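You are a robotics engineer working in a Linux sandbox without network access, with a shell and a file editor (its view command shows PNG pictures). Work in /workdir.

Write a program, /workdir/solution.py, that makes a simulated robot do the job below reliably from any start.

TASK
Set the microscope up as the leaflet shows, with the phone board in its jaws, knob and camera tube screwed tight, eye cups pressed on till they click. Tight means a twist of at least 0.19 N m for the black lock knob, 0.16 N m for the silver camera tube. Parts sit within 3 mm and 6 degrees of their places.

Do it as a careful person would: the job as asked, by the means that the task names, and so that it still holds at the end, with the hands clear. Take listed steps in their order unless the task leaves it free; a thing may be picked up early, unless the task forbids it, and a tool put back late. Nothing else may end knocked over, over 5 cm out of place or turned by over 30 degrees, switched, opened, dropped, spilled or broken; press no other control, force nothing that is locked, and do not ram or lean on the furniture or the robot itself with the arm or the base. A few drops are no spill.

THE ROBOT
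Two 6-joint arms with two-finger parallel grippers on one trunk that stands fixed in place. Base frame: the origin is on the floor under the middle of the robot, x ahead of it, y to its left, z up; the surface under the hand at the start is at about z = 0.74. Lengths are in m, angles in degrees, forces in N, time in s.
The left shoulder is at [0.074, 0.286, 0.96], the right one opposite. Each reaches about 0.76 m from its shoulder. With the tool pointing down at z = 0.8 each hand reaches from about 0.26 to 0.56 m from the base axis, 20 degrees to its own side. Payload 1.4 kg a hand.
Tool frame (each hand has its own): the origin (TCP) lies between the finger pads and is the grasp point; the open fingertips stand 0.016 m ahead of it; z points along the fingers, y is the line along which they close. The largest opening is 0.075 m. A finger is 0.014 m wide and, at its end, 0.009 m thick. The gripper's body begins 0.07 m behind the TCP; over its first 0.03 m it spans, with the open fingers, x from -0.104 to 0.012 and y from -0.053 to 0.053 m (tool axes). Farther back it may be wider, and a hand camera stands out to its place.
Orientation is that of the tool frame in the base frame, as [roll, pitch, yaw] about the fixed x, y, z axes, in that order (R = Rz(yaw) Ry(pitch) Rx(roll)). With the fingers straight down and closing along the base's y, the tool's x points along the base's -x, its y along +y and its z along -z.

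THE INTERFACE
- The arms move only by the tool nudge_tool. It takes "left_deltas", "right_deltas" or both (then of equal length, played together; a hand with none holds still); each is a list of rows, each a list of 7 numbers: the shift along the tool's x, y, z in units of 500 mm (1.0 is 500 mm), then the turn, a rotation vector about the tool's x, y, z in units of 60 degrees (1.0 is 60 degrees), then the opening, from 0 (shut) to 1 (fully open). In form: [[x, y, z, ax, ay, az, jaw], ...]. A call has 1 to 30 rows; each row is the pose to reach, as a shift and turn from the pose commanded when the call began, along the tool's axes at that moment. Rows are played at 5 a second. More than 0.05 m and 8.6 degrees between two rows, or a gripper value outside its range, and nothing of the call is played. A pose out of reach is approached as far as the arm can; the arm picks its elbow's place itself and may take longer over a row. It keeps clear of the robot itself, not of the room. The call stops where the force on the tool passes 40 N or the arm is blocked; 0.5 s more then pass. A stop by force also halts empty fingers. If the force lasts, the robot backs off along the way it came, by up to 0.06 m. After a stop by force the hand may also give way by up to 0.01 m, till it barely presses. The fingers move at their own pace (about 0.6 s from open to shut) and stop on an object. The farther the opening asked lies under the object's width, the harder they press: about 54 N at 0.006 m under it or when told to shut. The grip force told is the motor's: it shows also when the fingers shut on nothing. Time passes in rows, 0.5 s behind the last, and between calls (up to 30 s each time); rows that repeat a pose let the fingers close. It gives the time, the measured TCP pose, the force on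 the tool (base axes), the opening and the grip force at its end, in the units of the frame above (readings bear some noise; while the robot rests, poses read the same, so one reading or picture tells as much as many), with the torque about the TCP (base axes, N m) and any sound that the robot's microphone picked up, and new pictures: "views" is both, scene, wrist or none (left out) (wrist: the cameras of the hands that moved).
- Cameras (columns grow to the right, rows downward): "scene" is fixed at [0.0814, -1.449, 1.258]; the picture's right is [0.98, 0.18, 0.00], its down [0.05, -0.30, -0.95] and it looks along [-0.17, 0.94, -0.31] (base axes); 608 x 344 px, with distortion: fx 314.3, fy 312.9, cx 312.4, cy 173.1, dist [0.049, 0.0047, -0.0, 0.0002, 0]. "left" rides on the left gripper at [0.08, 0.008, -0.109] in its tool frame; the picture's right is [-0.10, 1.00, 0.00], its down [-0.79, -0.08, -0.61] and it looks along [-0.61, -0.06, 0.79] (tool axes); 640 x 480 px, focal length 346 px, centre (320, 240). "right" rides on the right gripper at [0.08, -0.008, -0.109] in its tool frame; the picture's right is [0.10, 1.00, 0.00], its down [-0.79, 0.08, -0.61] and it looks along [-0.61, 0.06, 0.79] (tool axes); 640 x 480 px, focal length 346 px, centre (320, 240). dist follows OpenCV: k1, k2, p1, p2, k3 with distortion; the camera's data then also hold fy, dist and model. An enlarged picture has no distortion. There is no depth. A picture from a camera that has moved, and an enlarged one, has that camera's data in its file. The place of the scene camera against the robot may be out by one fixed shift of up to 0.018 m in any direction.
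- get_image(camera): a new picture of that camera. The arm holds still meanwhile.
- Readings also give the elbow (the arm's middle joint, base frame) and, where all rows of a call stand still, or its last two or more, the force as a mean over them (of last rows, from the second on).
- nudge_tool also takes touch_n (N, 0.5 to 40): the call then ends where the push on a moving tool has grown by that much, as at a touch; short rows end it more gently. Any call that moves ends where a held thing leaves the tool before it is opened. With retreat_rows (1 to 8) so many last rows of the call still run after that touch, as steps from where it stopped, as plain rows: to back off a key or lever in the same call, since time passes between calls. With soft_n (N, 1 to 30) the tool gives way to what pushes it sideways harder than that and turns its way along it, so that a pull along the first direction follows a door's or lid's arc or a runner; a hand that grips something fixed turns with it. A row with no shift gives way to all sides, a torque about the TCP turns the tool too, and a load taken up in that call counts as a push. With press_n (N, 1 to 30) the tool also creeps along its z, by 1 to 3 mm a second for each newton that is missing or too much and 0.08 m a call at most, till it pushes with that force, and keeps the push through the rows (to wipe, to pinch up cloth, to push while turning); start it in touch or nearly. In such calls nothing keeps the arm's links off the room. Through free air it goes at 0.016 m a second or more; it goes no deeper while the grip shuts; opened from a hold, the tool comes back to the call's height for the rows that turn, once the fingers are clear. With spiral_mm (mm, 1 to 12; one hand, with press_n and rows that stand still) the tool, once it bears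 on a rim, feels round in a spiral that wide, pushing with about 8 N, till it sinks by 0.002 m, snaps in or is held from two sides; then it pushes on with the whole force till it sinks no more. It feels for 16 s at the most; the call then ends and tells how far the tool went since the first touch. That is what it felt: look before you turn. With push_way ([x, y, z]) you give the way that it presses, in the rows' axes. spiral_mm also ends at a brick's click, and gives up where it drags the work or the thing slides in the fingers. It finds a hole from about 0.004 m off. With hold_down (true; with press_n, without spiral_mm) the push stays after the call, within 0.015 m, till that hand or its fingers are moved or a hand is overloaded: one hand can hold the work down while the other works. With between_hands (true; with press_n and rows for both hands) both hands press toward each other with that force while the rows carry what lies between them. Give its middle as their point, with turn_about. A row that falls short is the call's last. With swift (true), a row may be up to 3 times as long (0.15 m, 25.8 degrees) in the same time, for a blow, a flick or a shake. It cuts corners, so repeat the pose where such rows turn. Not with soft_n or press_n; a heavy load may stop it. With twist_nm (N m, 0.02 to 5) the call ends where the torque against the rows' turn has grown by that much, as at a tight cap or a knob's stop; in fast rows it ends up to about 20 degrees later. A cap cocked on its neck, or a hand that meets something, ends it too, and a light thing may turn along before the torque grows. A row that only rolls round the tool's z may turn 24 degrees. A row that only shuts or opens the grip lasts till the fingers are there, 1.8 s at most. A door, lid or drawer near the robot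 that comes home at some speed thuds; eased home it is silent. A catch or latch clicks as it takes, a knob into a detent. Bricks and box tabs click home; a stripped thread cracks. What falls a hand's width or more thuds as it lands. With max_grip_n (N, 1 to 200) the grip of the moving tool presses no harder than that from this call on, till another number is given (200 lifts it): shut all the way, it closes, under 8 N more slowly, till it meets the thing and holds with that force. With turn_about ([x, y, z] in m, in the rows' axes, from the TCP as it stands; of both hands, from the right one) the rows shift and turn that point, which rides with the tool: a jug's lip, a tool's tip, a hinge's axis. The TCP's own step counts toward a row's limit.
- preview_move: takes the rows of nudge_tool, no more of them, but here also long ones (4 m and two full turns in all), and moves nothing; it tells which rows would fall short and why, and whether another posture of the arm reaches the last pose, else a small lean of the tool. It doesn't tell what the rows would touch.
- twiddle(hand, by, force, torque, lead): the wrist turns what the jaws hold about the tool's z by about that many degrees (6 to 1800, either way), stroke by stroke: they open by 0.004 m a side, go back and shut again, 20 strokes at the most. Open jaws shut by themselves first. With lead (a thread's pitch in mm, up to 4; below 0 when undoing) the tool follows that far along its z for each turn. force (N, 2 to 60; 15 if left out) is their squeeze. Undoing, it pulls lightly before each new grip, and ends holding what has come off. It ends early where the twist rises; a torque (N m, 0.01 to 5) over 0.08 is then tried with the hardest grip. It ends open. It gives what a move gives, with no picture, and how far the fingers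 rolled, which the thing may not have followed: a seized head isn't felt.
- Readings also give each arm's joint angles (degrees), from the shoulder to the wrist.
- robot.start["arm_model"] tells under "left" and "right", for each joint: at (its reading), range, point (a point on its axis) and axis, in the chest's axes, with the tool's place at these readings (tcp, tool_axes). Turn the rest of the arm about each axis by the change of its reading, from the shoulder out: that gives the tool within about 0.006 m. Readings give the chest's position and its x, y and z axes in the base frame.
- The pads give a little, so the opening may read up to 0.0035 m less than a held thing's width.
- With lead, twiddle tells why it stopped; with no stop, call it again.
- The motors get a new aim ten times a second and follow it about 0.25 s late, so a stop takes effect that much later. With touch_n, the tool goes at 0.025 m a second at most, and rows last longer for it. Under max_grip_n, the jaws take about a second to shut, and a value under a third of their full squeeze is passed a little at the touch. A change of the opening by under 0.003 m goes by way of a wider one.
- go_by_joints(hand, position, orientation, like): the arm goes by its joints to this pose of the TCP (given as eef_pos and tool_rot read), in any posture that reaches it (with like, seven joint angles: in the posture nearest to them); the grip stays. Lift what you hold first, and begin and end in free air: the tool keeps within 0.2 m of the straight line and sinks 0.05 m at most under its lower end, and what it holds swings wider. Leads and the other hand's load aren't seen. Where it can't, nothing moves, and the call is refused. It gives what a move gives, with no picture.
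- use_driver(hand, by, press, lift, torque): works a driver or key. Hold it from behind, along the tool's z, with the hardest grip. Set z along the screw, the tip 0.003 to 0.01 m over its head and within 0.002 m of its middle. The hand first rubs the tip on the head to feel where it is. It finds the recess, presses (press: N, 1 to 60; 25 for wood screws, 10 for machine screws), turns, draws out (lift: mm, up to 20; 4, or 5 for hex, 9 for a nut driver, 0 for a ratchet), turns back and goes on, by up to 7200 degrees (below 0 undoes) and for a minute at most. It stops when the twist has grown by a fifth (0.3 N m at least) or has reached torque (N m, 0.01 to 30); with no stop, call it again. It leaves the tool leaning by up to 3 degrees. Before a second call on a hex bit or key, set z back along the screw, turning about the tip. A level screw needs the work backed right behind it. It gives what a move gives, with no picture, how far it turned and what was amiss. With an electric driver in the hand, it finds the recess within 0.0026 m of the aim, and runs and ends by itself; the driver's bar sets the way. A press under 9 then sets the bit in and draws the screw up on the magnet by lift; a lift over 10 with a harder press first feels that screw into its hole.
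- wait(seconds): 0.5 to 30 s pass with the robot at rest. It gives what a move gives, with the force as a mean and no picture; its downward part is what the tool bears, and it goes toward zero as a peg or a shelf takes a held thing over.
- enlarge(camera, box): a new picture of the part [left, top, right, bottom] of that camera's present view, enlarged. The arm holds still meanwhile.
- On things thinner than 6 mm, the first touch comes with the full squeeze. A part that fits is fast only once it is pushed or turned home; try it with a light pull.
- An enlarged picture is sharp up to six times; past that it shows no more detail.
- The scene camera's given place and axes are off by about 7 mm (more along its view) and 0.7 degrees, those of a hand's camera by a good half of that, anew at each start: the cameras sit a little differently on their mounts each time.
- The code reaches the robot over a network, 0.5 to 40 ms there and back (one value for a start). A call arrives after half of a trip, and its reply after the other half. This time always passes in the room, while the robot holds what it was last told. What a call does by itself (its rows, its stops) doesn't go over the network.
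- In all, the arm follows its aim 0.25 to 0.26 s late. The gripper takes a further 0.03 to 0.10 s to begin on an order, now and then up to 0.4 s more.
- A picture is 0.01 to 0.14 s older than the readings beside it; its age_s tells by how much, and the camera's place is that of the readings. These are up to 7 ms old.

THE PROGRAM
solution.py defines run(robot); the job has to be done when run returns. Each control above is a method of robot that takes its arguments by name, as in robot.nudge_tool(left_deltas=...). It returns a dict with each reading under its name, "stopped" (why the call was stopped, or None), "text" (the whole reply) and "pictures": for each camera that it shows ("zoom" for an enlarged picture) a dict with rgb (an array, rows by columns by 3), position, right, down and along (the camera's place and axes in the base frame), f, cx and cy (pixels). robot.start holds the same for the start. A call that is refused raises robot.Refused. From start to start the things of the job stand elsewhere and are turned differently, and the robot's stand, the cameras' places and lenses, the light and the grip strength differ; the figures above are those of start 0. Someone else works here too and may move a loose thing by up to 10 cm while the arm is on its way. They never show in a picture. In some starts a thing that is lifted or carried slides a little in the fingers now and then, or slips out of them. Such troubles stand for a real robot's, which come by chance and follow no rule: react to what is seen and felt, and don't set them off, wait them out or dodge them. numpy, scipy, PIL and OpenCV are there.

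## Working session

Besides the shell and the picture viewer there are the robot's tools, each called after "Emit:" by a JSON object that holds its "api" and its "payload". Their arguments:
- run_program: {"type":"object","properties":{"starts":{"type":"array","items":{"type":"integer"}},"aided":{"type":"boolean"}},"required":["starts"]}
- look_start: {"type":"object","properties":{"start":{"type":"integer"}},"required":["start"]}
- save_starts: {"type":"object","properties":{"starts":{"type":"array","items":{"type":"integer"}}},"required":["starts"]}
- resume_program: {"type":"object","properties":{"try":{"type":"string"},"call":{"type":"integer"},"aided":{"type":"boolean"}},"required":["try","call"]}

Start 0 reads:
clock: 0.0
left_eef_pos: [0.2692, 0.0506, 0.9639]
left_tool_rot: [179.9, 0.7, 179.4]
left_force: [0.0, 0.3, -0.3]
left_wrist_torque: [0.01, -0.02, -0.02]
left_width: 0.0749
left_gripper_force: 0.1
left_joint angles: [44.9, 17.9, 0.0, 87.3, 74.3, 90.6, 44.3]
left_elbow: [0.1312, 0.23, 1.2108]
right_eef_pos: [0.247, -0.3118, 0.8774]
right_tool_rot: [-167.6, 38.7, -160.7]
right_force: [0.2, -1.6, -0.1]
right_wrist_torque: [0.0, -0.01, -0.01]
right_width: 0.0752
right_gripper_force: 0.0
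right_joint angles: [-0.2, -51.1, 0.0, 163.5, 27.3, 89.9, -15.1]
right_elbow: [-0.1226, -0.2968, 1.1282]
chest position: [-0.0, 0.0001, 0.9599]
chest axes: [[1.0, 0.0, 0.0], [0.0, 1.0, 0.0], [0.0, 0.0, 1.0]]
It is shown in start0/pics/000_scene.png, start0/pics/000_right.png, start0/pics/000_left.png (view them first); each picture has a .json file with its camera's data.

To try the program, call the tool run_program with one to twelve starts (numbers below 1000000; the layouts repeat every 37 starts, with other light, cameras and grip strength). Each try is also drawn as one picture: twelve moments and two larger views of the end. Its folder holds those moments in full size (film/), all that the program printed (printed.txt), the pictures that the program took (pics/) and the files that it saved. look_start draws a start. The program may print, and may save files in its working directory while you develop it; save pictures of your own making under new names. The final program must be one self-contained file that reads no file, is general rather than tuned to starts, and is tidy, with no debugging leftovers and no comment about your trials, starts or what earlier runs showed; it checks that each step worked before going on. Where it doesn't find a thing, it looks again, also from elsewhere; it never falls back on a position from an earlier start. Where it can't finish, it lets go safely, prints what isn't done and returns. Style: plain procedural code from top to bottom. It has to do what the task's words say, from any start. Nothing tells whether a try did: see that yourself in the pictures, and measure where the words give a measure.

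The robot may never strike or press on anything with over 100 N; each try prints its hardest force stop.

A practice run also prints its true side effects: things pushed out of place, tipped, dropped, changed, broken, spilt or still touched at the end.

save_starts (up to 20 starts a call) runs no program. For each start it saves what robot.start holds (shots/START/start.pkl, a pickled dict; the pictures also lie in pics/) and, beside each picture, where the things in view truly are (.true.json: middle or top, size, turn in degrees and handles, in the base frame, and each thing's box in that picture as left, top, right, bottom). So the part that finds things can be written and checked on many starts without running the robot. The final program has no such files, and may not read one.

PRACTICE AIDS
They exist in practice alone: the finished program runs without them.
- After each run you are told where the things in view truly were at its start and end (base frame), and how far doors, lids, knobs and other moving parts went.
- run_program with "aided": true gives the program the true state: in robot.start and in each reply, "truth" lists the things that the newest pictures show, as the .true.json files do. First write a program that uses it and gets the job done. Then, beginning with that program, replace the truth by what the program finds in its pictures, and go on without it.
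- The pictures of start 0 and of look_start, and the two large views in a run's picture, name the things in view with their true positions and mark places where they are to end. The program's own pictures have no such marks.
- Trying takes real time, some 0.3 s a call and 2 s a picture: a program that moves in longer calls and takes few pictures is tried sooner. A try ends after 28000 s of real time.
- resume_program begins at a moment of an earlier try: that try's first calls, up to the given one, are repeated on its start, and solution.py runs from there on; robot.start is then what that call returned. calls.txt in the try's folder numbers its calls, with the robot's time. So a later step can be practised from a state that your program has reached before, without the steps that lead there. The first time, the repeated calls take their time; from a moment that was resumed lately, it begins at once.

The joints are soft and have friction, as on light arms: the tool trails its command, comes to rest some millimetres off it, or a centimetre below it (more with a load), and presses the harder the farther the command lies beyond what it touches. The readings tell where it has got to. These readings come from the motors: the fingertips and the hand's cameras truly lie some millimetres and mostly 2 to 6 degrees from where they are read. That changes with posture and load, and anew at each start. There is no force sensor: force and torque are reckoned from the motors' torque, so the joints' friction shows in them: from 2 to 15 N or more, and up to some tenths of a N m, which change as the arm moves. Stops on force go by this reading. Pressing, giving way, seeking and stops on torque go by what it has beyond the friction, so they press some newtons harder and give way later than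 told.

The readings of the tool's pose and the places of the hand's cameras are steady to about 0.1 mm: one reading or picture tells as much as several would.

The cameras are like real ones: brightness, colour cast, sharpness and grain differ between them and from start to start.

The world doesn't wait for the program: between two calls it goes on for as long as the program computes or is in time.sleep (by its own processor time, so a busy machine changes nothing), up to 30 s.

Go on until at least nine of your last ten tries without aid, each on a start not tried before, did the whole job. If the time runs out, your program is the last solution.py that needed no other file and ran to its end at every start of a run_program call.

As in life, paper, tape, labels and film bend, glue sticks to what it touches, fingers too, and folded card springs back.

```bash
cd /workdir && ls -laR . | head -50 && cat start0/pics/*.json && nproc && free -g && python3 -V
```

```text
.:
total 16
drwxr-xr-x  4 agent agent 4096 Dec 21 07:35 .
drwxr-xr-x 22 root  root  4096 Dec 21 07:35 ..
drwxr-xr-x  2 agent agent 4096 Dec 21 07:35 pics
drwxr-xr-x  3 agent agent 4096 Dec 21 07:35 start0

./pics:
total 8
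drwxr-xr-x 2 agent agent 4096 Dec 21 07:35 .
drwxr-xr-x 4 agent agent 4096 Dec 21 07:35 ..

./start0:
total 12
drwxr-xr-x 3 agent agent 4096 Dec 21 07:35 .
drwxr-xr-x 4 agent agent 4096 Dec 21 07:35 ..
drwxr-xr-x 2 agent agent 4096 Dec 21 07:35 pics

./start0/pics:
total 1100
drwxr-xr-x 2 agent agent   4096 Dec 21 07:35 .
drwxr-xr-x 3 agent agent   4096 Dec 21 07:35 ..
-rw-r--r-- 1 agent agent    198 Jan  1  1970 000_left.json
-rw-r--r-- 1 agent agent 409214 Jan  1  1970 000_left.png
-rw-r--r-- 1 agent agent    199 Jan  1  1970 000_right.json
-rw-r--r-- 1 agent agent 398448 Jan  1  1970 000_right.png
-rw-r--r-- 1 agent agent    268 Jan  1  1970 000_scene.json
-rw-r--r-- 1 agent agent 291899 Jan  1  1970 000_scene.png
{"position": [0.1877, 0.0585, 1.0715], "right": [0.107, 0.9943, 0.0029], "down": [0.7778, -0.0855, 0.6226], "along": [0.6193, -0.0644, -0.7826], "f": 346.0, "cx": 320.0, "cy": 240.0, "age_s": 0.023}{"position": [0.1192, -0.3397, 0.9108], "right": [-0.2679, 0.9362, -0.2274], "down": [0.1681, 0.2778, 0.9459], "along": [0.9487, 0.2152, -0.2318], "f": 346.0, "cx": 320.0, "cy": 240.0, "age_s": 0.05}{"position": [0.0814, -1.449, 1.258], "right": [0.9845, 0.1752, 0.0], "down": [0.054, -0.3037, -0.9512], "along": [-0.1666, 0.9365, -0.3085], "f": 314.3, "cx": 312.4, "cy": 173.1, "fy": 312.9, "dist": [0.049, 0.0047, -0.0, 0.0002, 0], "model": "radial", "age_s": 0.04}2
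               total        used        free      shared  buff/cache   available
Mem:               3           0           3           0           0           3
Swap:              0           0           0
Python 3.13.15
```

View /workdir/start0/pics/000_scene.png

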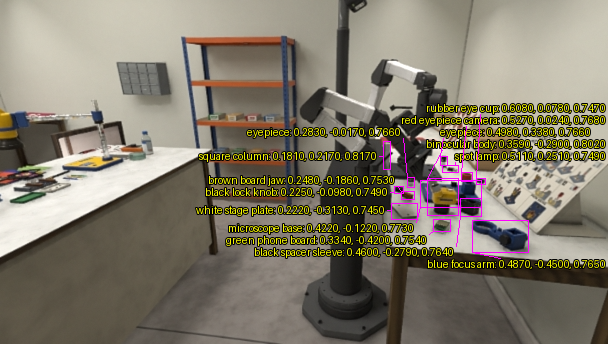

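View /workdir/start0/pics/000_right.png

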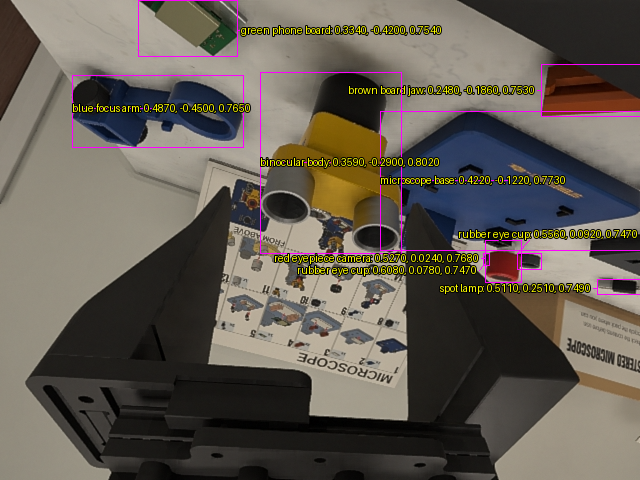

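View /workdir/start0/pics/000_left.png

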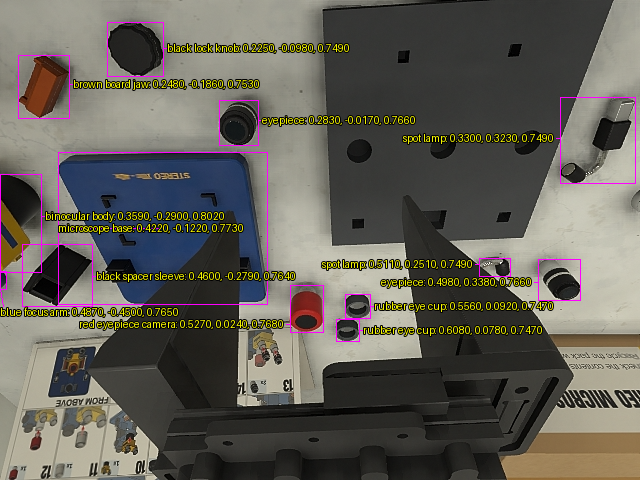

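Emit:
{"api": "save_starts", "payload": {"starts": [0,1,2,3,4,5,6,7,8,9,10,11,12,13,14,15,16,17,18,19]}}

```text
shots/0: start.pkl, pics/000_scene.true.json, pics/000_right.true.json, pics/000_left.true.json
shots/1: start.pkl, pics/000_scene.true.json, pics/000_right.true.json, pics/000_left.true.json
shots/2: start.pkl, pics/000_scene.true.json, pics/000_right.true.json, pics/000_left.true.json
shots/3: start.pkl, pics/000_scene.true.json, pics/000_right.true.json, pics/000_left.true.json
shots/4: start.pkl, pics/000_scene.true.json, pics/000_right.true.json, pics/000_left.true.json
shots/5: start.pkl, pics/000_scene.true.json, pics/000_right.true.json, pics/000_left.true.json
shots/6: start.pkl, pics/000_scene.true.json, pics/000_right.true.json, pics/000_left.true.json
shots/7: start.pkl, pics/000_scene.true.json, pics/000_right.true.json, pics/000_left.true.json
shots/8: start.pkl, pics/000_scene.true.json, pics/000_right.true.json, pics/000_left.true.json
shots/9: start.pkl, pics/000_scene.true.json, pics/000_right.true.json, pics/000_left.true.json
shots/10: start.pkl, pics/000_scene.true.json, pics/000_right.true.json, pics/000_left.true.json
shots/11: start.pkl, pics/000_scene.true.json, pics/000_right.true.json, pics/000_left.true.json
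shots/12: start.pkl, pics/000_scene.true.json, pics/000_right.true.json, pics/000_left.true.json
shots/13: start.pkl, pics/000_scene.true.json, pics/000_right.true.json, pics/000_left.true.json
shots/14: start.pkl, pics/000_scene.true.json, pics/000_right.true.json, pics/000_left.true.json
shots/15: start.pkl, pics/000_scene.true.json, pics/000_right.true.json, pics/000_left.true.json
shots/16: start.pkl, pics/000_scene.true.json, pics/000_right.true.json, pics/000_left.true.json
shots/17: start.pkl, pics/000_scene.true.json, pics/000_right.true.json, pics/000_left.true.json
shots/18: start.pkl, pics/000_scene.true.json, pics/000_right.true.json, pics/000_left.true.json
shots/19: start.pkl, pics/000_scene.true.json, pics/000_right.true.json, pics/000_left.true.json
```

Emit:
{"api": "look_start", "payload": {"start": 1}}

```text
clock: 0.0
left_eef_pos: [0.2791, 0.4387, 0.9923]
left_tool_rot: [179.7, -0.3, -179.5]
left_force: [0.4, 0.3, 0.5]
left_wrist_torque: [0.0, 0.02, 0.02]
left_width: 0.075
left_gripper_force: 0.1
left_joint angles: [-27.6, 5.7, 0.0, 95.9, 78.5, 90.4, -27.1]
left_elbow: [0.0999, 0.3214, 1.2203]
right_eef_pos: [0.2435, -0.4833, 0.9621]
right_tool_rot: [179.5, -0.9, 179.5]
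right_force: [-0.2, 0.4, -0.3]
right_wrist_torque: [0.0, 0.02, 0.0]
right_width: 0.0749
right_gripper_force: 0.1
right_joint angles: [-38.8, 5.5, 0.0, 103.1, 72.4, 90.2, -38.3]
right_elbow: [0.0933, -0.3275, 1.2221]
chest position: [-0.0, -0.0003, 0.96]
chest axes: [[1.0, -0.0002, 0.0], [0.0002, 1.0, 0.0], [0.0, 0.0, 1.0]]
pictures: runs/002_start1/pics/000_scene.png, runs/002_start1/pics/000_right.png, runs/002_start1/pics/000_left.png
```

```bash
cd /workdir && python3 -c "
import pickle
d=pickle.load(open('shots/0/start.pkl','rb'))
for k,v in d.items():
    if k=='pictures':
        for c,p in v.items(): print(c,{a:(b.shape if hasattr(b,'shape') and a=='rgb' else b) for a,b in p.items()})
    else: print(k,':',v)
"; cat shots/0/pics/000_left.true.json | head -c 5000; python3 -m pip list 2>/dev/null
```

```text
stopped : None
text : clock: 0.0
left_eef_pos: [0.2692, 0.0506, 0.9639]
left_tool_rot: [179.9, 0.7, 179.4]
left_force: [0.0, 0.3, -0.3]
left_wrist_torque: [0.01, -0.02, -0.02]
left_width: 0.0749
left_gripper_force: 0.1
left_joint angles: [44.9, 17.9, 0.0, 87.3, 74.3, 90.6, 44.3]
left_elbow: [0.1312, 0.23, 1.2108]
right_eef_pos: [0.247, -0.3118, 0.8774]
right_tool_rot: [-167.6, 38.7, -160.7]
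right_force: [0.2, -1.6, -0.1]
right_wrist_torque: [0.0, -0.01, -0.01]
right_width: 0.0752
right_gripper_force: 0.0
right_joint angles: [-0.2, -51.1, 0.0, 163.5, 27.3, 89.9, -15.1]
right_elbow: [-0.1226, -0.2968, 1.1282]
chest position: [-0.0, 0.0001, 0.9599]
chest axes: [[1.0, 0.0, 0.0], [0.0, 1.0, 0.0], [0.0, 0.0, 1.0]]
clock : 0.0
left_eef_pos : [0.2692, 0.0506, 0.9639]
left_tool_rot : [179.9, 0.7, 179.4]
left_force : [0.0, 0.3, -0.3]
left_wrist_torque : [0.01, -0.02, -0.02]
left_width : 0.0749
left_gripper_force : 0.1
left_joint angles : [44.9, 17.9, 0.0, 87.3, 74.3, 90.6, 44.3]
left_elbow : [0.1312, 0.23, 1.2108]
right_eef_pos : [0.247, -0.3118, 0.8774]
right_tool_rot : [-167.6, 38.7, -160.7]
right_force : [0.2, -1.6, -0.1]
right_wrist_torque : [0.0, -0.01, -0.01]
right_width : 0.0752
right_gripper_force : 0.0
right_joint angles : [-0.2, -51.1, 0.0, 163.5, 27.3, 89.9, -15.1]
right_elbow : [-0.1226, -0.2968, 1.1282]
chest position : [-0.0, 0.0001, 0.9599]
chest axes : [[1.0, 0.0, 0.0], [0.0, 1.0, 0.0], [0.0, 0.0, 1.0]]
scene {'position': array([ 0.0814, -1.449 ,  1.258 ]), 'right': array([0.9845, 0.1752, 0.    ]), 'down': array([ 0.054 , -0.3037, -0.9512]), 'along': array([-0.1666,  0.9365, -0.3085]), 'f': 314.3, 'cx': 312.4, 'cy': 173.1, 'fy': 312.9, 'dist': array([ 0.049 ,  0.0047, -0.    ,  0.0002,  0.    ]), 'model': 'radial', 'age_s': 0.04, 'rgb': (344, 608, 3)}
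right {'position': array([ 0.1192, -0.3397,  0.9108]), 'right': array([-0.2679,  0.9362, -0.2274]), 'down': array([0.1681, 0.2778, 0.9459]), 'along': array([ 0.9487,  0.2152, -0.2318]), 'f': 346.0, 'cx': 320.0, 'cy': 240.0, 'age_s': 0.05, 'rgb': (480, 640, 3)}
left {'position': array([0.1877, 0.0585, 1.0715]), 'right': array([0.107 , 0.9943, 0.0029]), 'down': array([ 0.7778, -0.0855,  0.6226]), 'along': array([ 0.6193, -0.0644, -0.7826]), 'f': 346.0, 'cx': 320.0, 'cy': 240.0, 'age_s': 0.023, 'rgb': (480, 640, 3)}
arm_model : {'left': {'at': [44.89, 17.93, 0.0, 87.3, 74.3, 90.56, 44.34], 'range': [[-148.0, 173.0], [-88.0, 118.0], [0.0, 0.0], [2.0, 175.0], [-88.0, 88.0], [2.0, 178.0], [-118.0, 118.0]], 'point': [[0.06, 0.3, -0.0409], [0.0742, 0.2859, 0.0], [0.0742, 0.2859, 0.0], [0.1317, 0.2285, 0.2512], [0.3103, 0.0505, 0.2447], [0.3388, 0.0223, 0.171], [0.3112, 0.0502, 0.1354]], 'axis': [[0.0, 0.0, -1.0], [0.7058, 0.7084, 0.0], [0.0, 0.0, 0.0], [0.7058, 0.7084, 0.0], [0.7058, 0.7084, 0.0], [0.7084, -0.7058, 0.0082], [-0.0127, -0.0011, 0.9999]], 'slides': [False, False, False, False, False, False, False], 'tcp': [0.2689, 0.0507, 0.0039], 'tool_axes': [[-0.9999, 0.0097, -0.0127], [0.0096, 1.0, 0.0013], [0.0127, 0.0011, -0.9999]]}, 'right': {'at': [-0.2, -51.09, 0.0, 163.47, 27.3, 89.89, -15.13], 'range': [[-148.0, 173.0], [-88.0, 118.0], [0.0, 0.0], [2.0, 175.0], [-88.0, 88.0], [2.0, 178.0], [-118.0, 118.0]], 'point': [[0.06, -0.3, -0.0409], [0.08, -0.3, 0.0], [0.08, -0.3, 0.0], [-0.1254, -0.2993, 0.1658], [0.124, -0.3002, 0.128], [0.202, -0.3005, 0.0971], [0.1947, -0.3004, 0.0446]], 'axis': [[0.0, 0.0, 1.0], [0.0035, 1.0, 0.0], [0.0, 0.0, 0.0], [0.0035, 1.0, 0.0], [0.0035, 1.0, 0.0], [-0.7625, 0.0027, -0.6469], [0.647, -0.0003, -0.7625]], 'slides': [False, False, False, False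, False, False, False], 'tcp': [0.247, -0.3118, -0.0827], 'tool_axes': [[-0.7367, -0.2584, -0.6249], [-0.1969, 0.966, -0.1674], [0.647, -0.0003, -0.7625]]}}
{"time_s": 0.0, "things": [{"name": "microscope base", "centre": [0.422, -0.122, 0.773], "size": [0.19, 0.207, 0.066], "yaw": -92.0, "tilt": 0, "foot_top_z": [0.74, 0.806], "box": [58, 152, 267, 304]}, {"name": "white stage plate", "centre": [0.222, -0.313, 0.745], "size": [0.11, 0.056, 0.01], "yaw": -73.0, "tilt": 0, "foot_top_z": [0.74, 0.75]}, {"name": "spot lamp", "centre": [0.511, 0.251, 0.749], "size": [0.018, 0.044, 0.083], "yaw": -88.0, "tilt": 90, "foot_top_z": [0.74, 0.758], "box": [479, 258, 510, 276]}, {"name": "brown board jaw", "centre": [0.248, -0.186, 0.753], "size": [0.02, 0.046, 0.027], "yaw": 45.0, "tilt": 0, "foot_top_z": [0.74, 0.767], "box": [18, 55, 69, 118]}, {"name": "spot lamp", "centre": [0.33, 0.323, 0.749], "size": [0.018, 0.044, 0.083], "yaw": 129.0, "tilt": 90, "foot_top_z": [0.74, 0.758], "box": [560, 97, 635, 183]}, {"name": "green phone board", "centre": [0.334, -0.42, 0.754], "size": [0.069, 0.036, 0.004], "yaw": -118.0, "tilt": 0, "foot_top_z": [0.752, 0.756]}, {"name": "square column", "centre": [0.181, 0.217, 0.817], "size": [0.03, 0.024, 0.153], "yaw": -151.0, "tilt": 0, "foot_top_z": [0.74, 0.893]}, {"name": "black spacer sleeve", "centre": [0.46, -0.279, 0.764], "size": [0.046, 0.04, 0.048], "yaw": -47.0, "tilt": 0, "foot_top_z": [0.74, 0.788], "box": [22, 244, 92, 306]}, {"name": "blue focus arm", "centre": [0.487, -0.45, 0.765], "size": [0.075, 0.16, 0.05], "yaw": -154.0, "tilt": 0, "foot_top_z": [0.74, 0.79], "box": [0, 271, 6, 289]}, {"name": "binocular body", "centre": [0.359, -0.29, 0.802], "size": [0.092, 0.106, 0.124], "yaw": -90.0, "tilt": 0, "foot_top_z": [0.74, 0.864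], "box": [0, 174, 41, 272]}, {"name": "eyepiece", "centre": [0.498, 0.338, 0.766], "size": [0.03, 0.03, 0.052], "yaw": -73.0, "tilt": 0, "foot_top_z": [0.74, 0.792], "box": [538, 259, 580, 300]}, {"name": "eyepiece", "centre": [0.283, -0.017, 0.766], "size": [0.03, 0.03, 0.052], "yaw": -175.0, "tilt": 0, "foot_top_z": [0.74, 0.792], "box": [219, 100, 258, 145]}, {"name": "red eyepiece camera", "centre": [0.527, 0.024, 0.768], "size": [0.042, 0.042, 0.056], "yaw": 121.0, "tilt": 0, "foot_top_z": [0.74, 0.796], "box": [290, 285, 323, 332]}, {"name": "black lock knob", "centre": [0.225, -0.098, 0.749], "size": [0.038, 0.038, 0.019], "yaw": 159.0, "tilt": 0, "foot_top_z": [0.74, 0.759], "box": [107, 22, 163, 76]}, {"name": "rubber eye cup", "centre": [0.608, 0.078, 0.747], "size": [0.034, 0.034, 0.015], "yaw": 1.0, "tilt": 0, "foot_top_z": [0.74, 0.755], "box": [336, 319, 359, 341]}, {"name": "rubber eye cup", "centre": [0.556, 0.092, 0.747], "size": [0.034, 0.034, 0.015], "yaw": 7.0, "tilt": 0, "foot_top_z": [0.74, 0.755], "box": [345, 294, 370, 318]}]}
```

View /workdir/runs/002_start1/pics/000_scene.png

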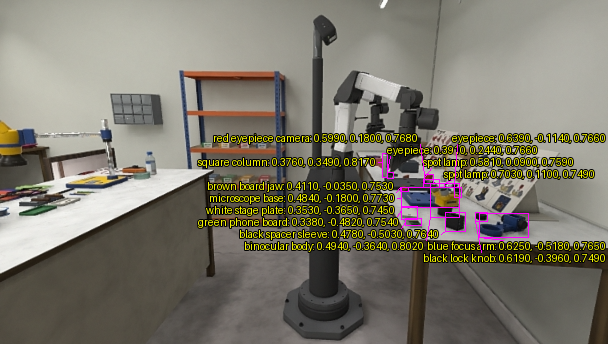

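```bash
cd /workdir && mkdir -p tmp && python3 -c "
import json,glob,pickle
import numpy as np
from PIL import Image
for s in range(20):
    th={}
    for c in ['scene','left','right']:
        for t in json.load(open(f'shots/{s}/pics/000_{c}.true.json'))['things']:
            th[(t['name'],tuple(t['centre']))]=t
    if s<3:
        print('---',s)
        for k,t in sorted(th.items()): print(t['name'],t['centre'],t['size'],t['yaw'],t['tilt'],t['foot_top_z'],{a:b for a,b in t.items() if a not in ('name','centre','size','yaw','tilt','foot_top_z','box')})
    d=pickle.load(open(f'shots/{s}/start.pkl','rb'))
    print(s,len(th),d['left_eef_pos'],d['left_tool_rot'],d['right_eef_pos'],d['right_tool_rot'],d['chest position'])
ims=[]
for s in [1,2,3]:
    d=pickle.load(open(f'shots/{s}/start.pkl','rb'))
    ims.append(np.hstack([d['pictures'][c]['rgb'][::-1,::-1] for c in ['left','right']]))
Image.fromarray(np.vstack(ims)).save('tmp/a.png')
"
```

```text
--- 0
binocular body [0.359, -0.29, 0.802] [0.092, 0.106, 0.124] -90.0 0 [0.74, 0.864] {}
black lock knob [0.225, -0.098, 0.749] [0.038, 0.038, 0.019] 159.0 0 [0.74, 0.759] {}
black spacer sleeve [0.46, -0.279, 0.764] [0.046, 0.04, 0.048] -47.0 0 [0.74, 0.788] {}
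blue focus arm [0.487, -0.45, 0.765] [0.075, 0.16, 0.05] -154.0 0 [0.74, 0.79] {}
brown board jaw [0.248, -0.186, 0.753] [0.02, 0.046, 0.027] 45.0 0 [0.74, 0.767] {}
eyepiece [0.283, -0.017, 0.766] [0.03, 0.03, 0.052] -175.0 0 [0.74, 0.792] {}
eyepiece [0.498, 0.338, 0.766] [0.03, 0.03, 0.052] -73.0 0 [0.74, 0.792] {}
green phone board [0.334, -0.42, 0.754] [0.069, 0.036, 0.004] -118.0 0 [0.752, 0.756] {}
microscope base [0.422, -0.122, 0.773] [0.19, 0.207, 0.066] -92.0 0 [0.74, 0.806] {}
red eyepiece camera [0.527, 0.024, 0.768] [0.042, 0.042, 0.056] 121.0 0 [0.74, 0.796] {}
rubber eye cup [0.556, 0.092, 0.747] [0.034, 0.034, 0.015] 7.0 0 [0.74, 0.755] {}
rubber eye cup [0.608, 0.078, 0.747] [0.034, 0.034, 0.015] 1.0 0 [0.74, 0.755] {}
spot lamp [0.33, 0.323, 0.749] [0.018, 0.044, 0.083] 129.0 90 [0.74, 0.758] {}
spot lamp [0.511, 0.251, 0.749] [0.018, 0.044, 0.083] -88.0 90 [0.74, 0.758] {}
square column [0.181, 0.217, 0.817] [0.03, 0.024, 0.153] -151.0 0 [0.74, 0.893] {}
white stage plate [0.222, -0.313, 0.745] [0.11, 0.056, 0.01] -73.0 0 [0.74, 0.75] {}
0 16 [0.2692, 0.0506, 0.9639] [179.9, 0.7, 179.4] [0.247, -0.3118, 0.8774] [-167.6, 38.7, -160.7] [-0.0, 0.0001, 0.9599]
--- 1
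binocular body [0.494, -0.364, 0.802] [0.092, 0.106, 0.124] -72.0 0 [0.74, 0.864] {}
black lock knob [0.619, -0.396, 0.749] [0.038, 0.038, 0.019] -90.0 0 [0.74, 0.759] {}
black spacer sleeve [0.478, -0.503, 0.764] [0.046, 0.04, 0.048] -52.0 0 [0.74, 0.788] {}
blue focus arm [0.625, -0.518, 0.765] [0.075, 0.16, 0.05] -66.0 0 [0.74, 0.79] {}
brown board jaw [0.411, -0.035, 0.753] [0.02, 0.046, 0.027] 11.0 0 [0.74, 0.767] {}
brown board jaw [0.496, 0.28, 0.753] [0.02, 0.046, 0.027] -38.0 0 [0.74, 0.767] {}
eyepiece [0.391, 0.244, 0.766] [0.03, 0.03, 0.052] 176.0 0 [0.74, 0.792] {}
eyepiece [0.639, -0.114, 0.766] [0.03, 0.03, 0.052] 116.0 0 [0.74, 0.792] {}
green phone board [0.338, -0.482, 0.754] [0.069, 0.036, 0.004] -85.0 0 [0.752, 0.756] {}
microscope base [0.484, -0.18, 0.773] [0.19, 0.207, 0.066] -89.0 0 [0.74, 0.806] {}
red eyepiece camera [0.599, 0.18, 0.768] [0.042, 0.042, 0.056] -11.0 0 [0.74, 0.796] {}
rubber eye cup [0.67, 0.373, 0.747] [0.034, 0.034, 0.015] 56.0 0 [0.74, 0.755] {}
spot lamp [0.581, 0.09, 0.759] [0.018, 0.044, 0.083] -88.0 52 [0.716, 0.802] {}
spot lamp [0.703, 0.11, 0.749] [0.018, 0.044, 0.083] -47.0 90 [0.74, 0.758] {}
square column [0.376, 0.349, 0.817] [0.03, 0.024, 0.153] -122.0 0 [0.74, 0.893] {}
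white stage plate [0.353, -0.365, 0.745] [0.11, 0.056, 0.01] -102.0 0 [0.74, 0.75] {}
1 16 [0.2791, 0.4387, 0.9923] [179.7, -0.3, -179.5] [0.2435, -0.4833, 0.9621] [179.5, -0.9, 179.5] [-0.0, -0.0003, 0.96]
--- 2
binocular body [0.401, -0.315, 0.802] [0.092, 0.106, 0.124] 53.0 0 [0.74, 0.864] {}
black lock knob [0.539, -0.233, 0.749] [0.038, 0.038, 0.019] 39.0 0 [0.74, 0.759] {}
black spacer sleeve [0.628, -0.408, 0.764] [0.046, 0.04, 0.048] 68.0 0 [0.74, 0.788] {}
blue focus arm [0.437, -0.448, 0.765] [0.075, 0.16, 0.05] -91.0 0 [0.74, 0.79] {}
brown board jaw [0.275, 0.428, 0.753] [0.02, 0.046, 0.027] -88.0 0 [0.74, 0.767] {}
brown board jaw [0.5, -0.012, 0.753] [0.02, 0.046, 0.027] 176.0 0 [0.74, 0.767] {}
eyepiece [0.574, -0.096, 0.766] [0.03, 0.03, 0.052] 102.0 0 [0.74, 0.792] {}
eyepiece [0.59, 0.019, 0.766] [0.03, 0.03, 0.052] 22.0 0 [0.74, 0.792] {}
green phone board [0.278, -0.457, 0.754] [0.069, 0.036, 0.004] -95.0 0 [0.752, 0.756] {}
microscope base [0.329, -0.06, 0.773] [0.19, 0.207, 0.066] -89.0 0 [0.74, 0.806] {}
red eyepiece camera [0.524, 0.048, 0.768] [0.042, 0.042, 0.056] -7.0 0 [0.74, 0.796] {}
rubber eye cup [0.495, 0.425, 0.747] [0.034, 0.034, 0.015] -98.0 0 [0.74, 0.755] {}
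spot lamp [0.517, 0.141, 0.749] [0.018, 0.044, 0.083] 64.0 90 [0.74, 0.758] {}
spot lamp [0.613, 0.25, 0.749] [0.018, 0.044, 0.083] -90.0 90 [0.74, 0.758] {}
square column [0.554, 0.327, 0.817] [0.03, 0.024, 0.153] -69.0 0 [0.74, 0.893] {}
white stage plate [0.253, -0.302, 0.745] [0.11, 0.056, 0.01] -82.0 0 [0.74, 0.75] {}
2 16 [0.2791, 0.4398, 0.9597] [180.0, -0.9, -179.5] [0.3505, -0.1805, 0.9632] [179.2, 0.2, -179.7] [0.0001, -0.0, 0.96]
3 16 [0.3252, 0.2258, 0.9622] [179.7, 0.3, 179.6] [0.2895, -0.4224, 0.9602] [-179.9, -1.0, 179.6] [0.0, -0.0, 0.96]
4 16 [0.2885, 0.1639, 1.0058] [-179.3, -0.1, 179.5] [0.2779, -0.4361, 0.9598] [-179.8, -0.7, 179.5] [-0.0001, 0.0, 0.9598]
5 16 [0.2784, 0.4374, 0.9611] [-179.8, -1.3, -179.5] [0.3304, -0.2154, 0.9631] [179.4, 0.2, -179.7] [-0.0, 0.0, 0.96]
6 16 [0.3354, 0.2095, 0.9624] [179.5, 0.2, 179.6] [0.3981, -0.3005, 0.9603] [-179.3, 0.4, -179.1] [-0.0001, -0.0001, 0.9598]
7 16 [0.2994, 0.146, 0.9623] [-179.3, -0.2, 179.7] [0.2687, -0.454, 0.9613] [179.8, -0.6, 179.6] [-0.0001, -0.0001, 0.9601]
8 16 [0.3601, 0.3101, 0.9623] [179.2, 0.1, 179.1] [0.2953, -0.4082, 0.9585] [-179.8, -0.9, 179.6] [-0.0, 0.0, 0.9599]
9 16 [0.2766, 0.4413, 0.9606] [-180.0, -1.0, -179.4] [0.3663, -0.2032, 0.9628] [179.2, 0.1, -179.8] [-0.0001, -0.0, 0.9601]
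10 16 [0.3458, 0.1882, 0.9627] [-179.3, 0.1, 179.6] [0.3074, -0.1259, 0.9631] [179.4, 0.0, -179.4] [-0.0, 0.0, 0.96]
11 16 [0.2393, 0.4902, 1.001] [179.4, -0.3, -179.5] [0.2818, -0.4335, 0.9616] [-180.0, -1.1, 179.5] [-0.0, 0.0, 0.96]
12 16 [0.3437, 0.1975, 0.9632] [179.7, 0.3, 179.8] [0.275, -0.4406, 1.0068] [-179.8, -0.8, 179.5] [0.0001, 0.0001, 0.9601]
13 16 [0.2522, 0.1004, 1.019] [-179.4, -0.1, 179.4] [0.2715, -0.4516, 1.0124] [-179.4, -0.3, 179.4] [0.0, -0.0002, 0.9599]
14 16 [0.315, 0.1077, 0.9635] [-179.6, 0.2, 179.3] [0.3295, -0.2162, 0.9637] [179.4, 0.1, -179.9] [0.0, -0.0, 0.9601]
15 16 [0.3066, 0.1322, 0.9891] [179.9, 0.3, 179.5] [0.3062, -0.3027, 0.9854] [-179.9, 0.3, -180.0] [0.0, 0.0001, 0.9603]
16 16 [0.2856, 0.4231, 0.9603] [179.7, -1.0, -179.5] [0.2951, -0.1559, 1.0032] [179.4, 0.0, -179.7] [-0.0, 0.0, 0.9602]
17 16 [0.2889, 0.2696, 0.9617] [-179.9, 0.2, 179.8] [0.2969, -0.4039, 0.9596] [-179.9, -1.0, 179.5] [0.0001, -0.0, 0.96]
18 16 [0.2843, 0.1793, 1.0115] [179.4, 0.5, 179.6] [0.2722, -0.4421, 0.9604] [-179.8, -1.1, 179.5] [-0.0, 0.0, 0.9601]
19 16 [0.2833, 0.4325, 0.9617] [180.0, -1.0, -179.7] [0.3181, -0.2322, 0.963] [179.4, 0.1, -179.8] [-0.0001, 0.0001, 0.9601]
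```

View /workdir/tmp/a.png

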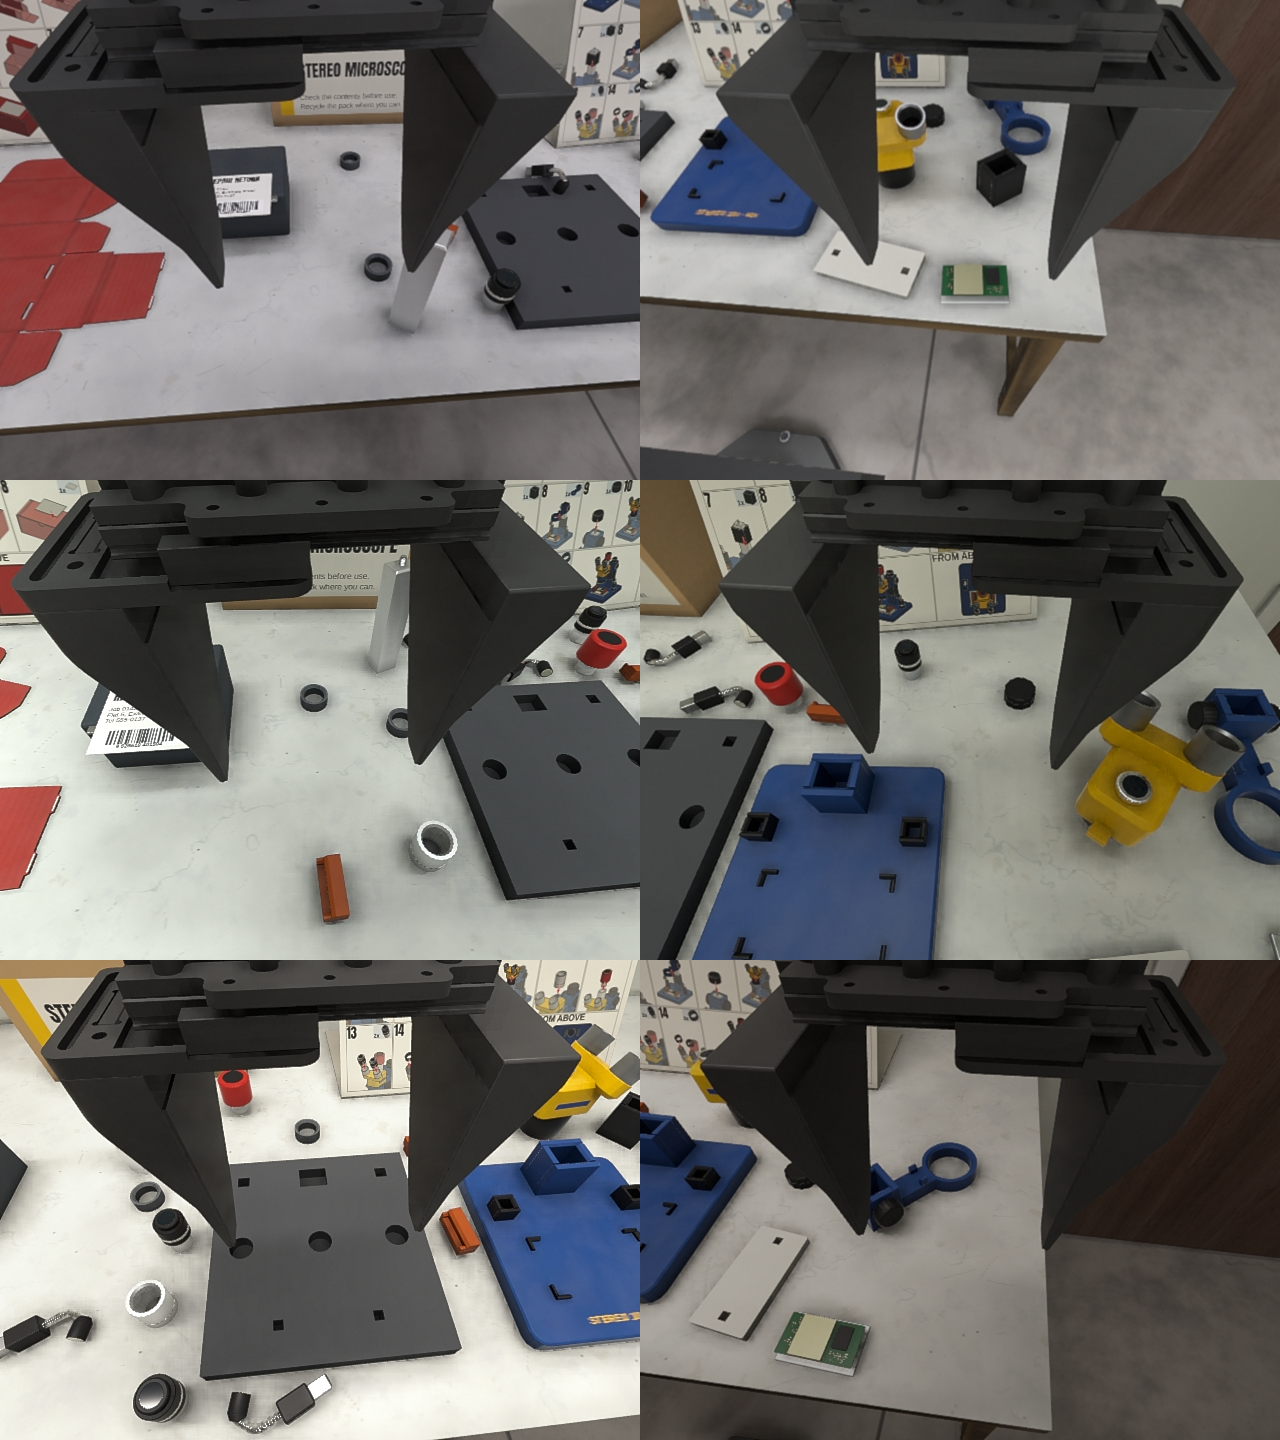

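```bash
cd /workdir && cat > solution.py <<'EOF'
import numpy as np, os, sys
from scipy.spatial.transform import Rotation as Rot
from PIL import Image

def run(robot):
    print(os.getcwd(), os.listdir('.'), os.path.exists('/workdir/shots'), sys.version)
    print([a for a in dir(robot) if not a.startswith('_')])
    print(robot.start.get('truth'))
    r = robot.go_by_joints(hand='right', position=[0.40,-0.25,1.05], orientation=[180,55,180])
    print(r['text'])
    r = robot.get_image(camera='right')
    print(r['text'])
    r = robot.enlarge(camera='right', box=[160,0,480,240])
    print(r['text'])
    print({k:(v.shape if k=='rgb' else v) for k,v in r['pictures']['zoom'].items()})
    print(r.get('truth'))
EOF
```

```text
(no output)
```

Emit:
{"api": "run_program", "payload": {"starts": [0], "aided": true}}

```text
start 0: the program ran to its end; ended at 1 s after 3 calls; force stops 0; side effects: none; picture: runs/003_start0/film.png
truly, at the start (base frame, m): microscope base middle [0.422, -0.122, 0.773], turned -92.0 degrees; white stage plate middle [0.222, -0.313, 0.745], turned -73.0 degrees; spot lamp middle [0.511, 0.251, 0.749], turned -88.0 degrees; brown board jaw middle [0.248, -0.186, 0.753], turned 45.0 degrees; spot lamp middle [0.33, 0.323, 0.749], turned 129.0 degrees; green phone board middle [0.334, -0.42, 0.754], turned -118.0 degrees; square column middle [0.181, 0.217, 0.817], turned -151.0 degrees; black spacer sleeve middle [0.46, -0.279, 0.764], turned -47.0 degrees; blue focus arm middle [0.487, -0.45, 0.765], turned -154.0 degrees; binocular body middle [0.359, -0.29, 0.802], turned -90.0 degrees; eyepiece middle [0.498, 0.338, 0.766], turned -73.0 degrees; eyepiece middle [0.283, -0.017, 0.766], turned -175.0 degrees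; red eyepiece camera middle [0.527, 0.024, 0.768], turned 121.0 degrees; black lock knob middle [0.225, -0.098, 0.749], turned 159.0 degrees; rubber eye cup middle [0.608, 0.078, 0.747], turned 1.0 degrees; rubber eye cup middle [0.556, 0.092, 0.747], turned 7.0 degrees
truly, at the end (base frame, m): microscope base middle [0.422, -0.122, 0.773], turned -92.0 degrees; white stage plate middle [0.222, -0.313, 0.745], turned -73.0 degrees; brown board jaw middle [0.28, 0.381, 0.753], turned -1.0 degrees; spot lamp middle [0.511, 0.251, 0.749], turned -88.0 degrees; brown board jaw middle [0.248, -0.186, 0.753], turned 45.0 degrees; spot lamp middle [0.33, 0.323, 0.749], turned 129.0 degrees; green phone board middle [0.334, -0.42, 0.754], turned -118.0 degrees; square column middle [0.181, 0.217, 0.817], turned -151.0 degrees; black spacer sleeve middle [0.46, -0.279, 0.764], turned -47.0 degrees; blue focus arm middle [0.487, -0.45, 0.765], turned -154.0 degrees; binocular body middle [0.359, -0.29, 0.802], turned -90.0 degrees; eyepiece middle [0.498, 0.338, 0.766], turned -73.0 degrees; eyepiece middle [0.283, -0.017, 0.766], turned -175.0 degrees; red eyepiece camera middle [0.527, 0.024, 0.768], turned 121.0 degrees; black lock knob middle [0.225, -0.098, 0.749], turned 159.0 degrees; rubber eye cup middle [0.608, 0.078, 0.747], turned 1.0 degrees
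 , -0.0911]), 'down': array([-0.0511,  0.0869,  0.9949]), 'along': array([0.9948, 0.092 , 0.0431]), 'f': 691.9, 'cx': 320.0, 'cy': 480.0, 'age_s': 0.04, 'rgb': (480, 640, 3)}
[{'name': 'microscope base', 'centre': [0.422, -0.122, 0.773], 'size': [0.19, 0.207, 0.066], 'yaw': -92.0, 'tilt': 0, 'foot_top_z': [0.74, 0.806]}, {'name': 'white stage plate', 'centre': [0.222, -0.313, 0.745], 'size': [0.11, 0.056, 0.01], 'yaw': -73.0, 'tilt': 0, 'foot_top_z': [0.74, 0.75]}, {'name': 'spot lamp', 'centre': [0.511, 0.251, 0.749], 'size': [0.018, 0.044, 0.083], 'yaw': -88.0, 'tilt': 90, 'foot_top_z': [0.74, 0.758]}, {'name': 'brown board jaw', 'centre': [0.248, -0.186, 0.753], 'size': [0.02, 0.046, 0.027], 'yaw': 45.0, 'tilt': 0, 'foot_top_z': [0.74, 0.767]}, {'name': 'spot lamp', 'centre': [0.33, 0.323, 0.749], 'size': [0.018, 0.044, 0.083], 'yaw': 129.0, 'tilt': 90, 'foot_top_z': [0.74, 0.758]}, {'name': 'green phone board', 'centre': [0.334, -0.42, 0.754], 'size': [0.069, 0.036, 0.004], 'yaw': -118.0, 'tilt': 0, 'foot_top_z': [0.752, 0.756]}, {'name': 'square column', 'centre': [0.181, 0.217, 0.817], 'size': [0.03, 0.024, 0.153], 'yaw': -151.0, 'tilt': 0, 'foot_top_z': [0.74, 0.893]}, {'name': 'black spacer sleeve', 'centre': [0.46, -0.279, 0.764], 'size': [0.046, 0.04, 0.048], 'yaw': -47.0, 'tilt': 0, 'foot_top_z': [0.74, 0.788]}, {'name': 'blue focus arm', 'centre': [0.487, -0.45, 0.765], 'size': [0.075, 0.16, 0.05], 'yaw': -154.0, 'tilt': 0, 'foot_top_z': [0.74, 0.79]}, {'name': 'binocular body', 'centre': [0.359, -0.29, 0.802], 'size': [0.092, 0.106, 0.124], 'yaw': -90.0, 'tilt': 0, 'foot_top_z': [0.74, 0.864]}, {'name': 'eyepiece', 'centre': [0.498, 0.338, 0.766], 'size': [0.03, 0.03, 0.052], 'yaw': -73.0, 'tilt': 0, 'foot_top_z': [0.74, 0.792]}, {'name': 'eyepiece', 'centre':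 [0.283, -0.017, 0.766], 'size': [0.03, 0.03, 0.052], 'yaw': -175.0, 'tilt': 0, 'foot_top_z': [0.74, 0.792]}, {'name': 'red eyepiece camera', 'centre': [0.527, 0.024, 0.768], 'size': [0.042, 0.042, 0.056], 'yaw': 121.0, 'tilt': 0, 'foot_top_z': [0.74, 0.796]}, {'name': 'black lock knob', 'centre': [0.225, -0.098, 0.749], 'size': [0.038, 0.038, 0.019], 'yaw': 159.0, 'tilt': 0, 'foot_top_z': [0.74, 0.759]}, {'name': 'rubber eye cup', 'centre': [0.608, 0.078, 0.747], 'size': [0.034, 0.034, 0.015], 'yaw': 1.0, 'tilt': 0, 'foot_top_z': [0.74, 0.755]}, {'name': 'rubber eye cup', 'centre': [0.556, 0.092, 0.747], 'size': [0.034, 0.034, 0.015], 'yaw': 7.0, 'tilt': 0, 'foot_top_z': [0.74, 0.755]}]
```

```bash
cd /workdir && ls -R runs/003_start0 | head -40; head -c 3000 runs/003_start0/printed.txt | cut -c1-700; cat runs/003_start0/calls.txt; ls pics; python3 -c "
from PIL import Image
import glob
f=sorted(glob.glob('runs/003_start0/pics/*.png'))
print(f)
im=Image.new('RGB',(1280,480))
for i,x in enumerate(f[-2:]): im.paste(Image.open(x).rotate(180),(640*i,0))
im.save('tmp/a.png')
"
```

```text
runs/003_start0:
calls.txt
film
film.png
pics
printed.txt
solution.py

runs/003_start0/film:
00_0s.png
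01_0s.png
02_0s.png
03_0s.png
04_0s.png
05_0s.png
06_1s.png
07_1s.png
08_1s.png
09_1s.png
10_1s.png
11_1s.png

runs/003_start0/pics:
000_left.json
000_left.png
000_right.json
000_right.png
000_scene.json
000_scene.png
002_right.json
002_right.png
003_zoom.json
003_zoom.png
/workdir/runs/003_start0 ['.link', 'solution.py', 'printed.txt', 'pics'] True 3.13.15 (main, Aug  5 2026, 12:25:43) [GCC 15.3.0]
['Refused', 'start']
[{'name': 'microscope base', 'centre': [0.422, -0.122, 0.773], 'size': [0.19, 0.207, 0.066], 'yaw': -92.0, 'tilt': 0, 'foot_top_z': [0.74, 0.806]}, {'name': 'white stage plate', 'centre': [0.222, -0.313, 0.745], 'size': [0.11, 0.056, 0.01], 'yaw': -73.0, 'tilt': 0, 'foot_top_z': [0.74, 0.75]}, {'name': 'spot lamp', 'centre': [0.511, 0.251, 0.749], 'size': [0.018, 0.044, 0.083], 'yaw': -88.0, 'tilt': 90, 'foot_top_z': [0.74, 0.758]}, {'name': 'brown board jaw', 'centre': [0.248, -0.186, 0.753], 'size': [0.02, 0.046, 0.027], 'yaw': 45.0, 'tilt': 0, 'foot_top_z': [0.74, 0.767]}, {'name': 'spot lamp', 'centre': [0.33, 0.323, 0.749], 'size': [0.018, 0.044, 0.083], 'yaw': 129.0, 'tilt': 90, 'foot_
clock: 1.3
left_eef_pos: [0.2693, 0.0506, 0.9639]
left_tool_rot: [179.9, 0.7, 179.4]
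left_force: [0.3, -0.3, -0.5]
left_wrist_torque: [-0.01, 0.0, -0.01]
left_width: 0.0749
left_gripper_force: 0.1
left_joint angles: [44.9, 17.9, 0.0, 87.3, 74.3, 90.6, 44.3]
left_elbow: [0.1312, 0.23, 1.2108]
right_eef_pos: [0.3965, -0.2498, 1.0461]
right_tool_rot: [-178.6, 54.9, -176.8]
right_force: [-1.5, -1.0, -1.2]
right_wrist_torque: [0.01, 0.05, 0.03]
right_width: 0.0752
right_gripper_force: 0.1
right_joint angles: [12.0, -22.6, 0.
1 1.3 s go_by_joints
2 1.3 s get_image
3 1.3 s enlarge
['runs/003_start0/pics/000_left.png', 'runs/003_start0/pics/000_right.png', 'runs/003_start0/pics/000_scene.png', 'runs/003_start0/pics/002_right.png', 'runs/003_start0/pics/003_zoom.png']
```

View /workdir/tmp/a.png

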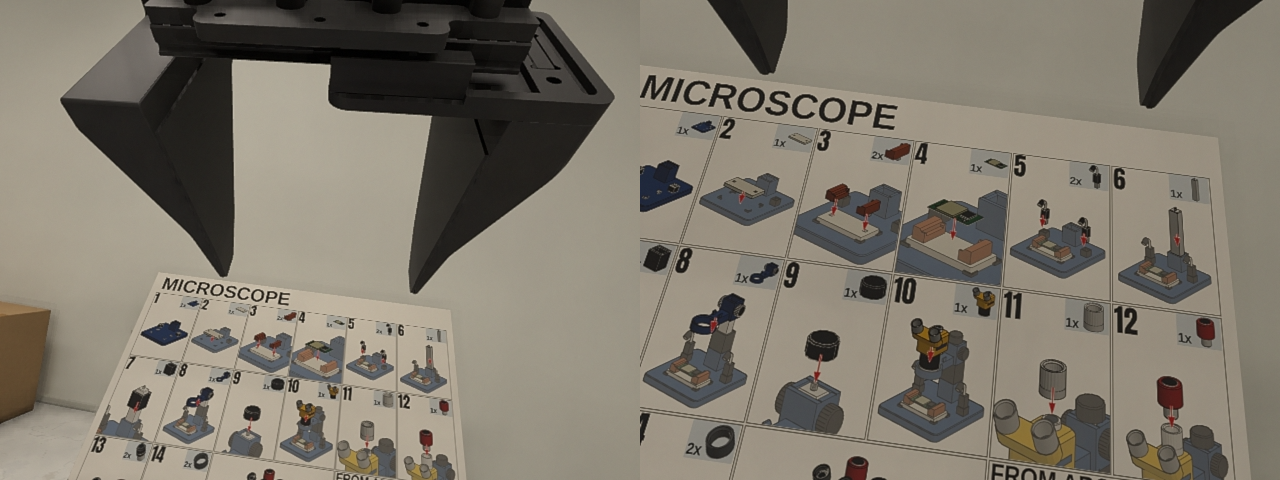

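```bash
cd /workdir && cat > solution.py <<'EOF'
import numpy as np, os, sys
from scipy.spatial.transform import Rotation as Rot
from PIL import Image

def run(robot):
    r = robot.go_by_joints(hand='right', position=[0.53,-0.235,1.07], orientation=[180,38,180])
    r = robot.get_image(camera='right')
    for j in range(3):
        for i in range(4):
            r = robot.enlarge(camera='right', box=[120+110*i,0+82*j,120+110*i+110,82*j+82])
EOF
```

```text
(no output)
```

Emit:
{"api": "run_program", "payload": {"starts": [0]}}

```text
start 0: the program ran to its end; ended at 2 s after 14 calls; force stops 0; side effects: none; picture: runs/004_start0/film.png
truly, at the start (base frame, m): microscope base middle [0.422, -0.122, 0.773], turned -92.0 degrees; white stage plate middle [0.222, -0.313, 0.745], turned -73.0 degrees; spot lamp middle [0.511, 0.251, 0.749], turned -88.0 degrees; brown board jaw middle [0.248, -0.186, 0.753], turned 45.0 degrees; spot lamp middle [0.33, 0.323, 0.749], turned 129.0 degrees; green phone board middle [0.334, -0.42, 0.754], turned -118.0 degrees; square column middle [0.181, 0.217, 0.817], turned -151.0 degrees; black spacer sleeve middle [0.46, -0.279, 0.764], turned -47.0 degrees; blue focus arm middle [0.487, -0.45, 0.765], turned -154.0 degrees; binocular body middle [0.359, -0.29, 0.802], turned -90.0 degrees; eyepiece middle [0.498, 0.338, 0.766], turned -73.0 degrees; eyepiece middle [0.283, -0.017, 0.766], turned -175.0 degrees; red eyepiece camera middle [0.527, 0.024, 0.768], turned 121.0 degrees; black lock knob middle [0.225, -0.098, 0.749], turned 159.0 degrees; rubber eye cup middle [0.608, 0.078, 0.747], turned 1.0 degrees; rubber eye cup middle [0.556, 0.092, 0.747], turned 7.0 degrees
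truly, at the end (base frame, m): microscope base middle [0.422, -0.122, 0.773], turned -92.0 degrees; white stage plate middle [0.222, -0.313, 0.745], turned -73.0 degrees; brown board jaw middle [0.28, 0.381, 0.753], turned -1.0 degrees; spot lamp middle [0.511, 0.251, 0.749], turned -88.0 degrees; brown board jaw middle [0.248, -0.186, 0.753], turned 45.0 degrees; spot lamp middle [0.33, 0.323, 0.749], turned 129.0 degrees; green phone board middle [0.334, -0.42, 0.754], turned -118.0 degrees; square column middle [0.181, 0.217, 0.817], turned -151.0 degrees; black spacer sleeve middle [0.46, -0.279, 0.764], turned -47.0 degrees; blue focus arm middle [0.487, -0.45, 0.765], turned -154.0 degrees; binocular body middle [0.359, -0.29, 0.802], turned -90.0 degrees; eyepiece middle [0.498, 0.338, 0.766], turned -73.0 degrees; eyepiece middle [0.283, -0.017, 0.766], turned -175.0 degrees; red eyepiece camera middle [0.527, 0.024, 0.768], turned 121.0 degrees; black lock knob middle [0.225, -0.098, 0.749], turned 159.0 degrees; rubber eye cup middle [0.608, 0.078, 0.747], turned 1.0 degrees
```

```bash
cd /workdir && python3 -c "
from PIL import Image
import glob
f=sorted(glob.glob('runs/004_start0/pics/*zoom.png'))
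im=Image.new('RGB',(640*4,480*3))
for i,x in enumerate(f): im.paste(Image.open(x).resize((640,480)),(640*(i%4),480*(i//4)))
im=im.rotate(180)
im.save('tmp/leaf.png')
im.resize((1920,1080),Image.LANCZOS).save('tmp/a.png')
"
```

```text
(no output)
```

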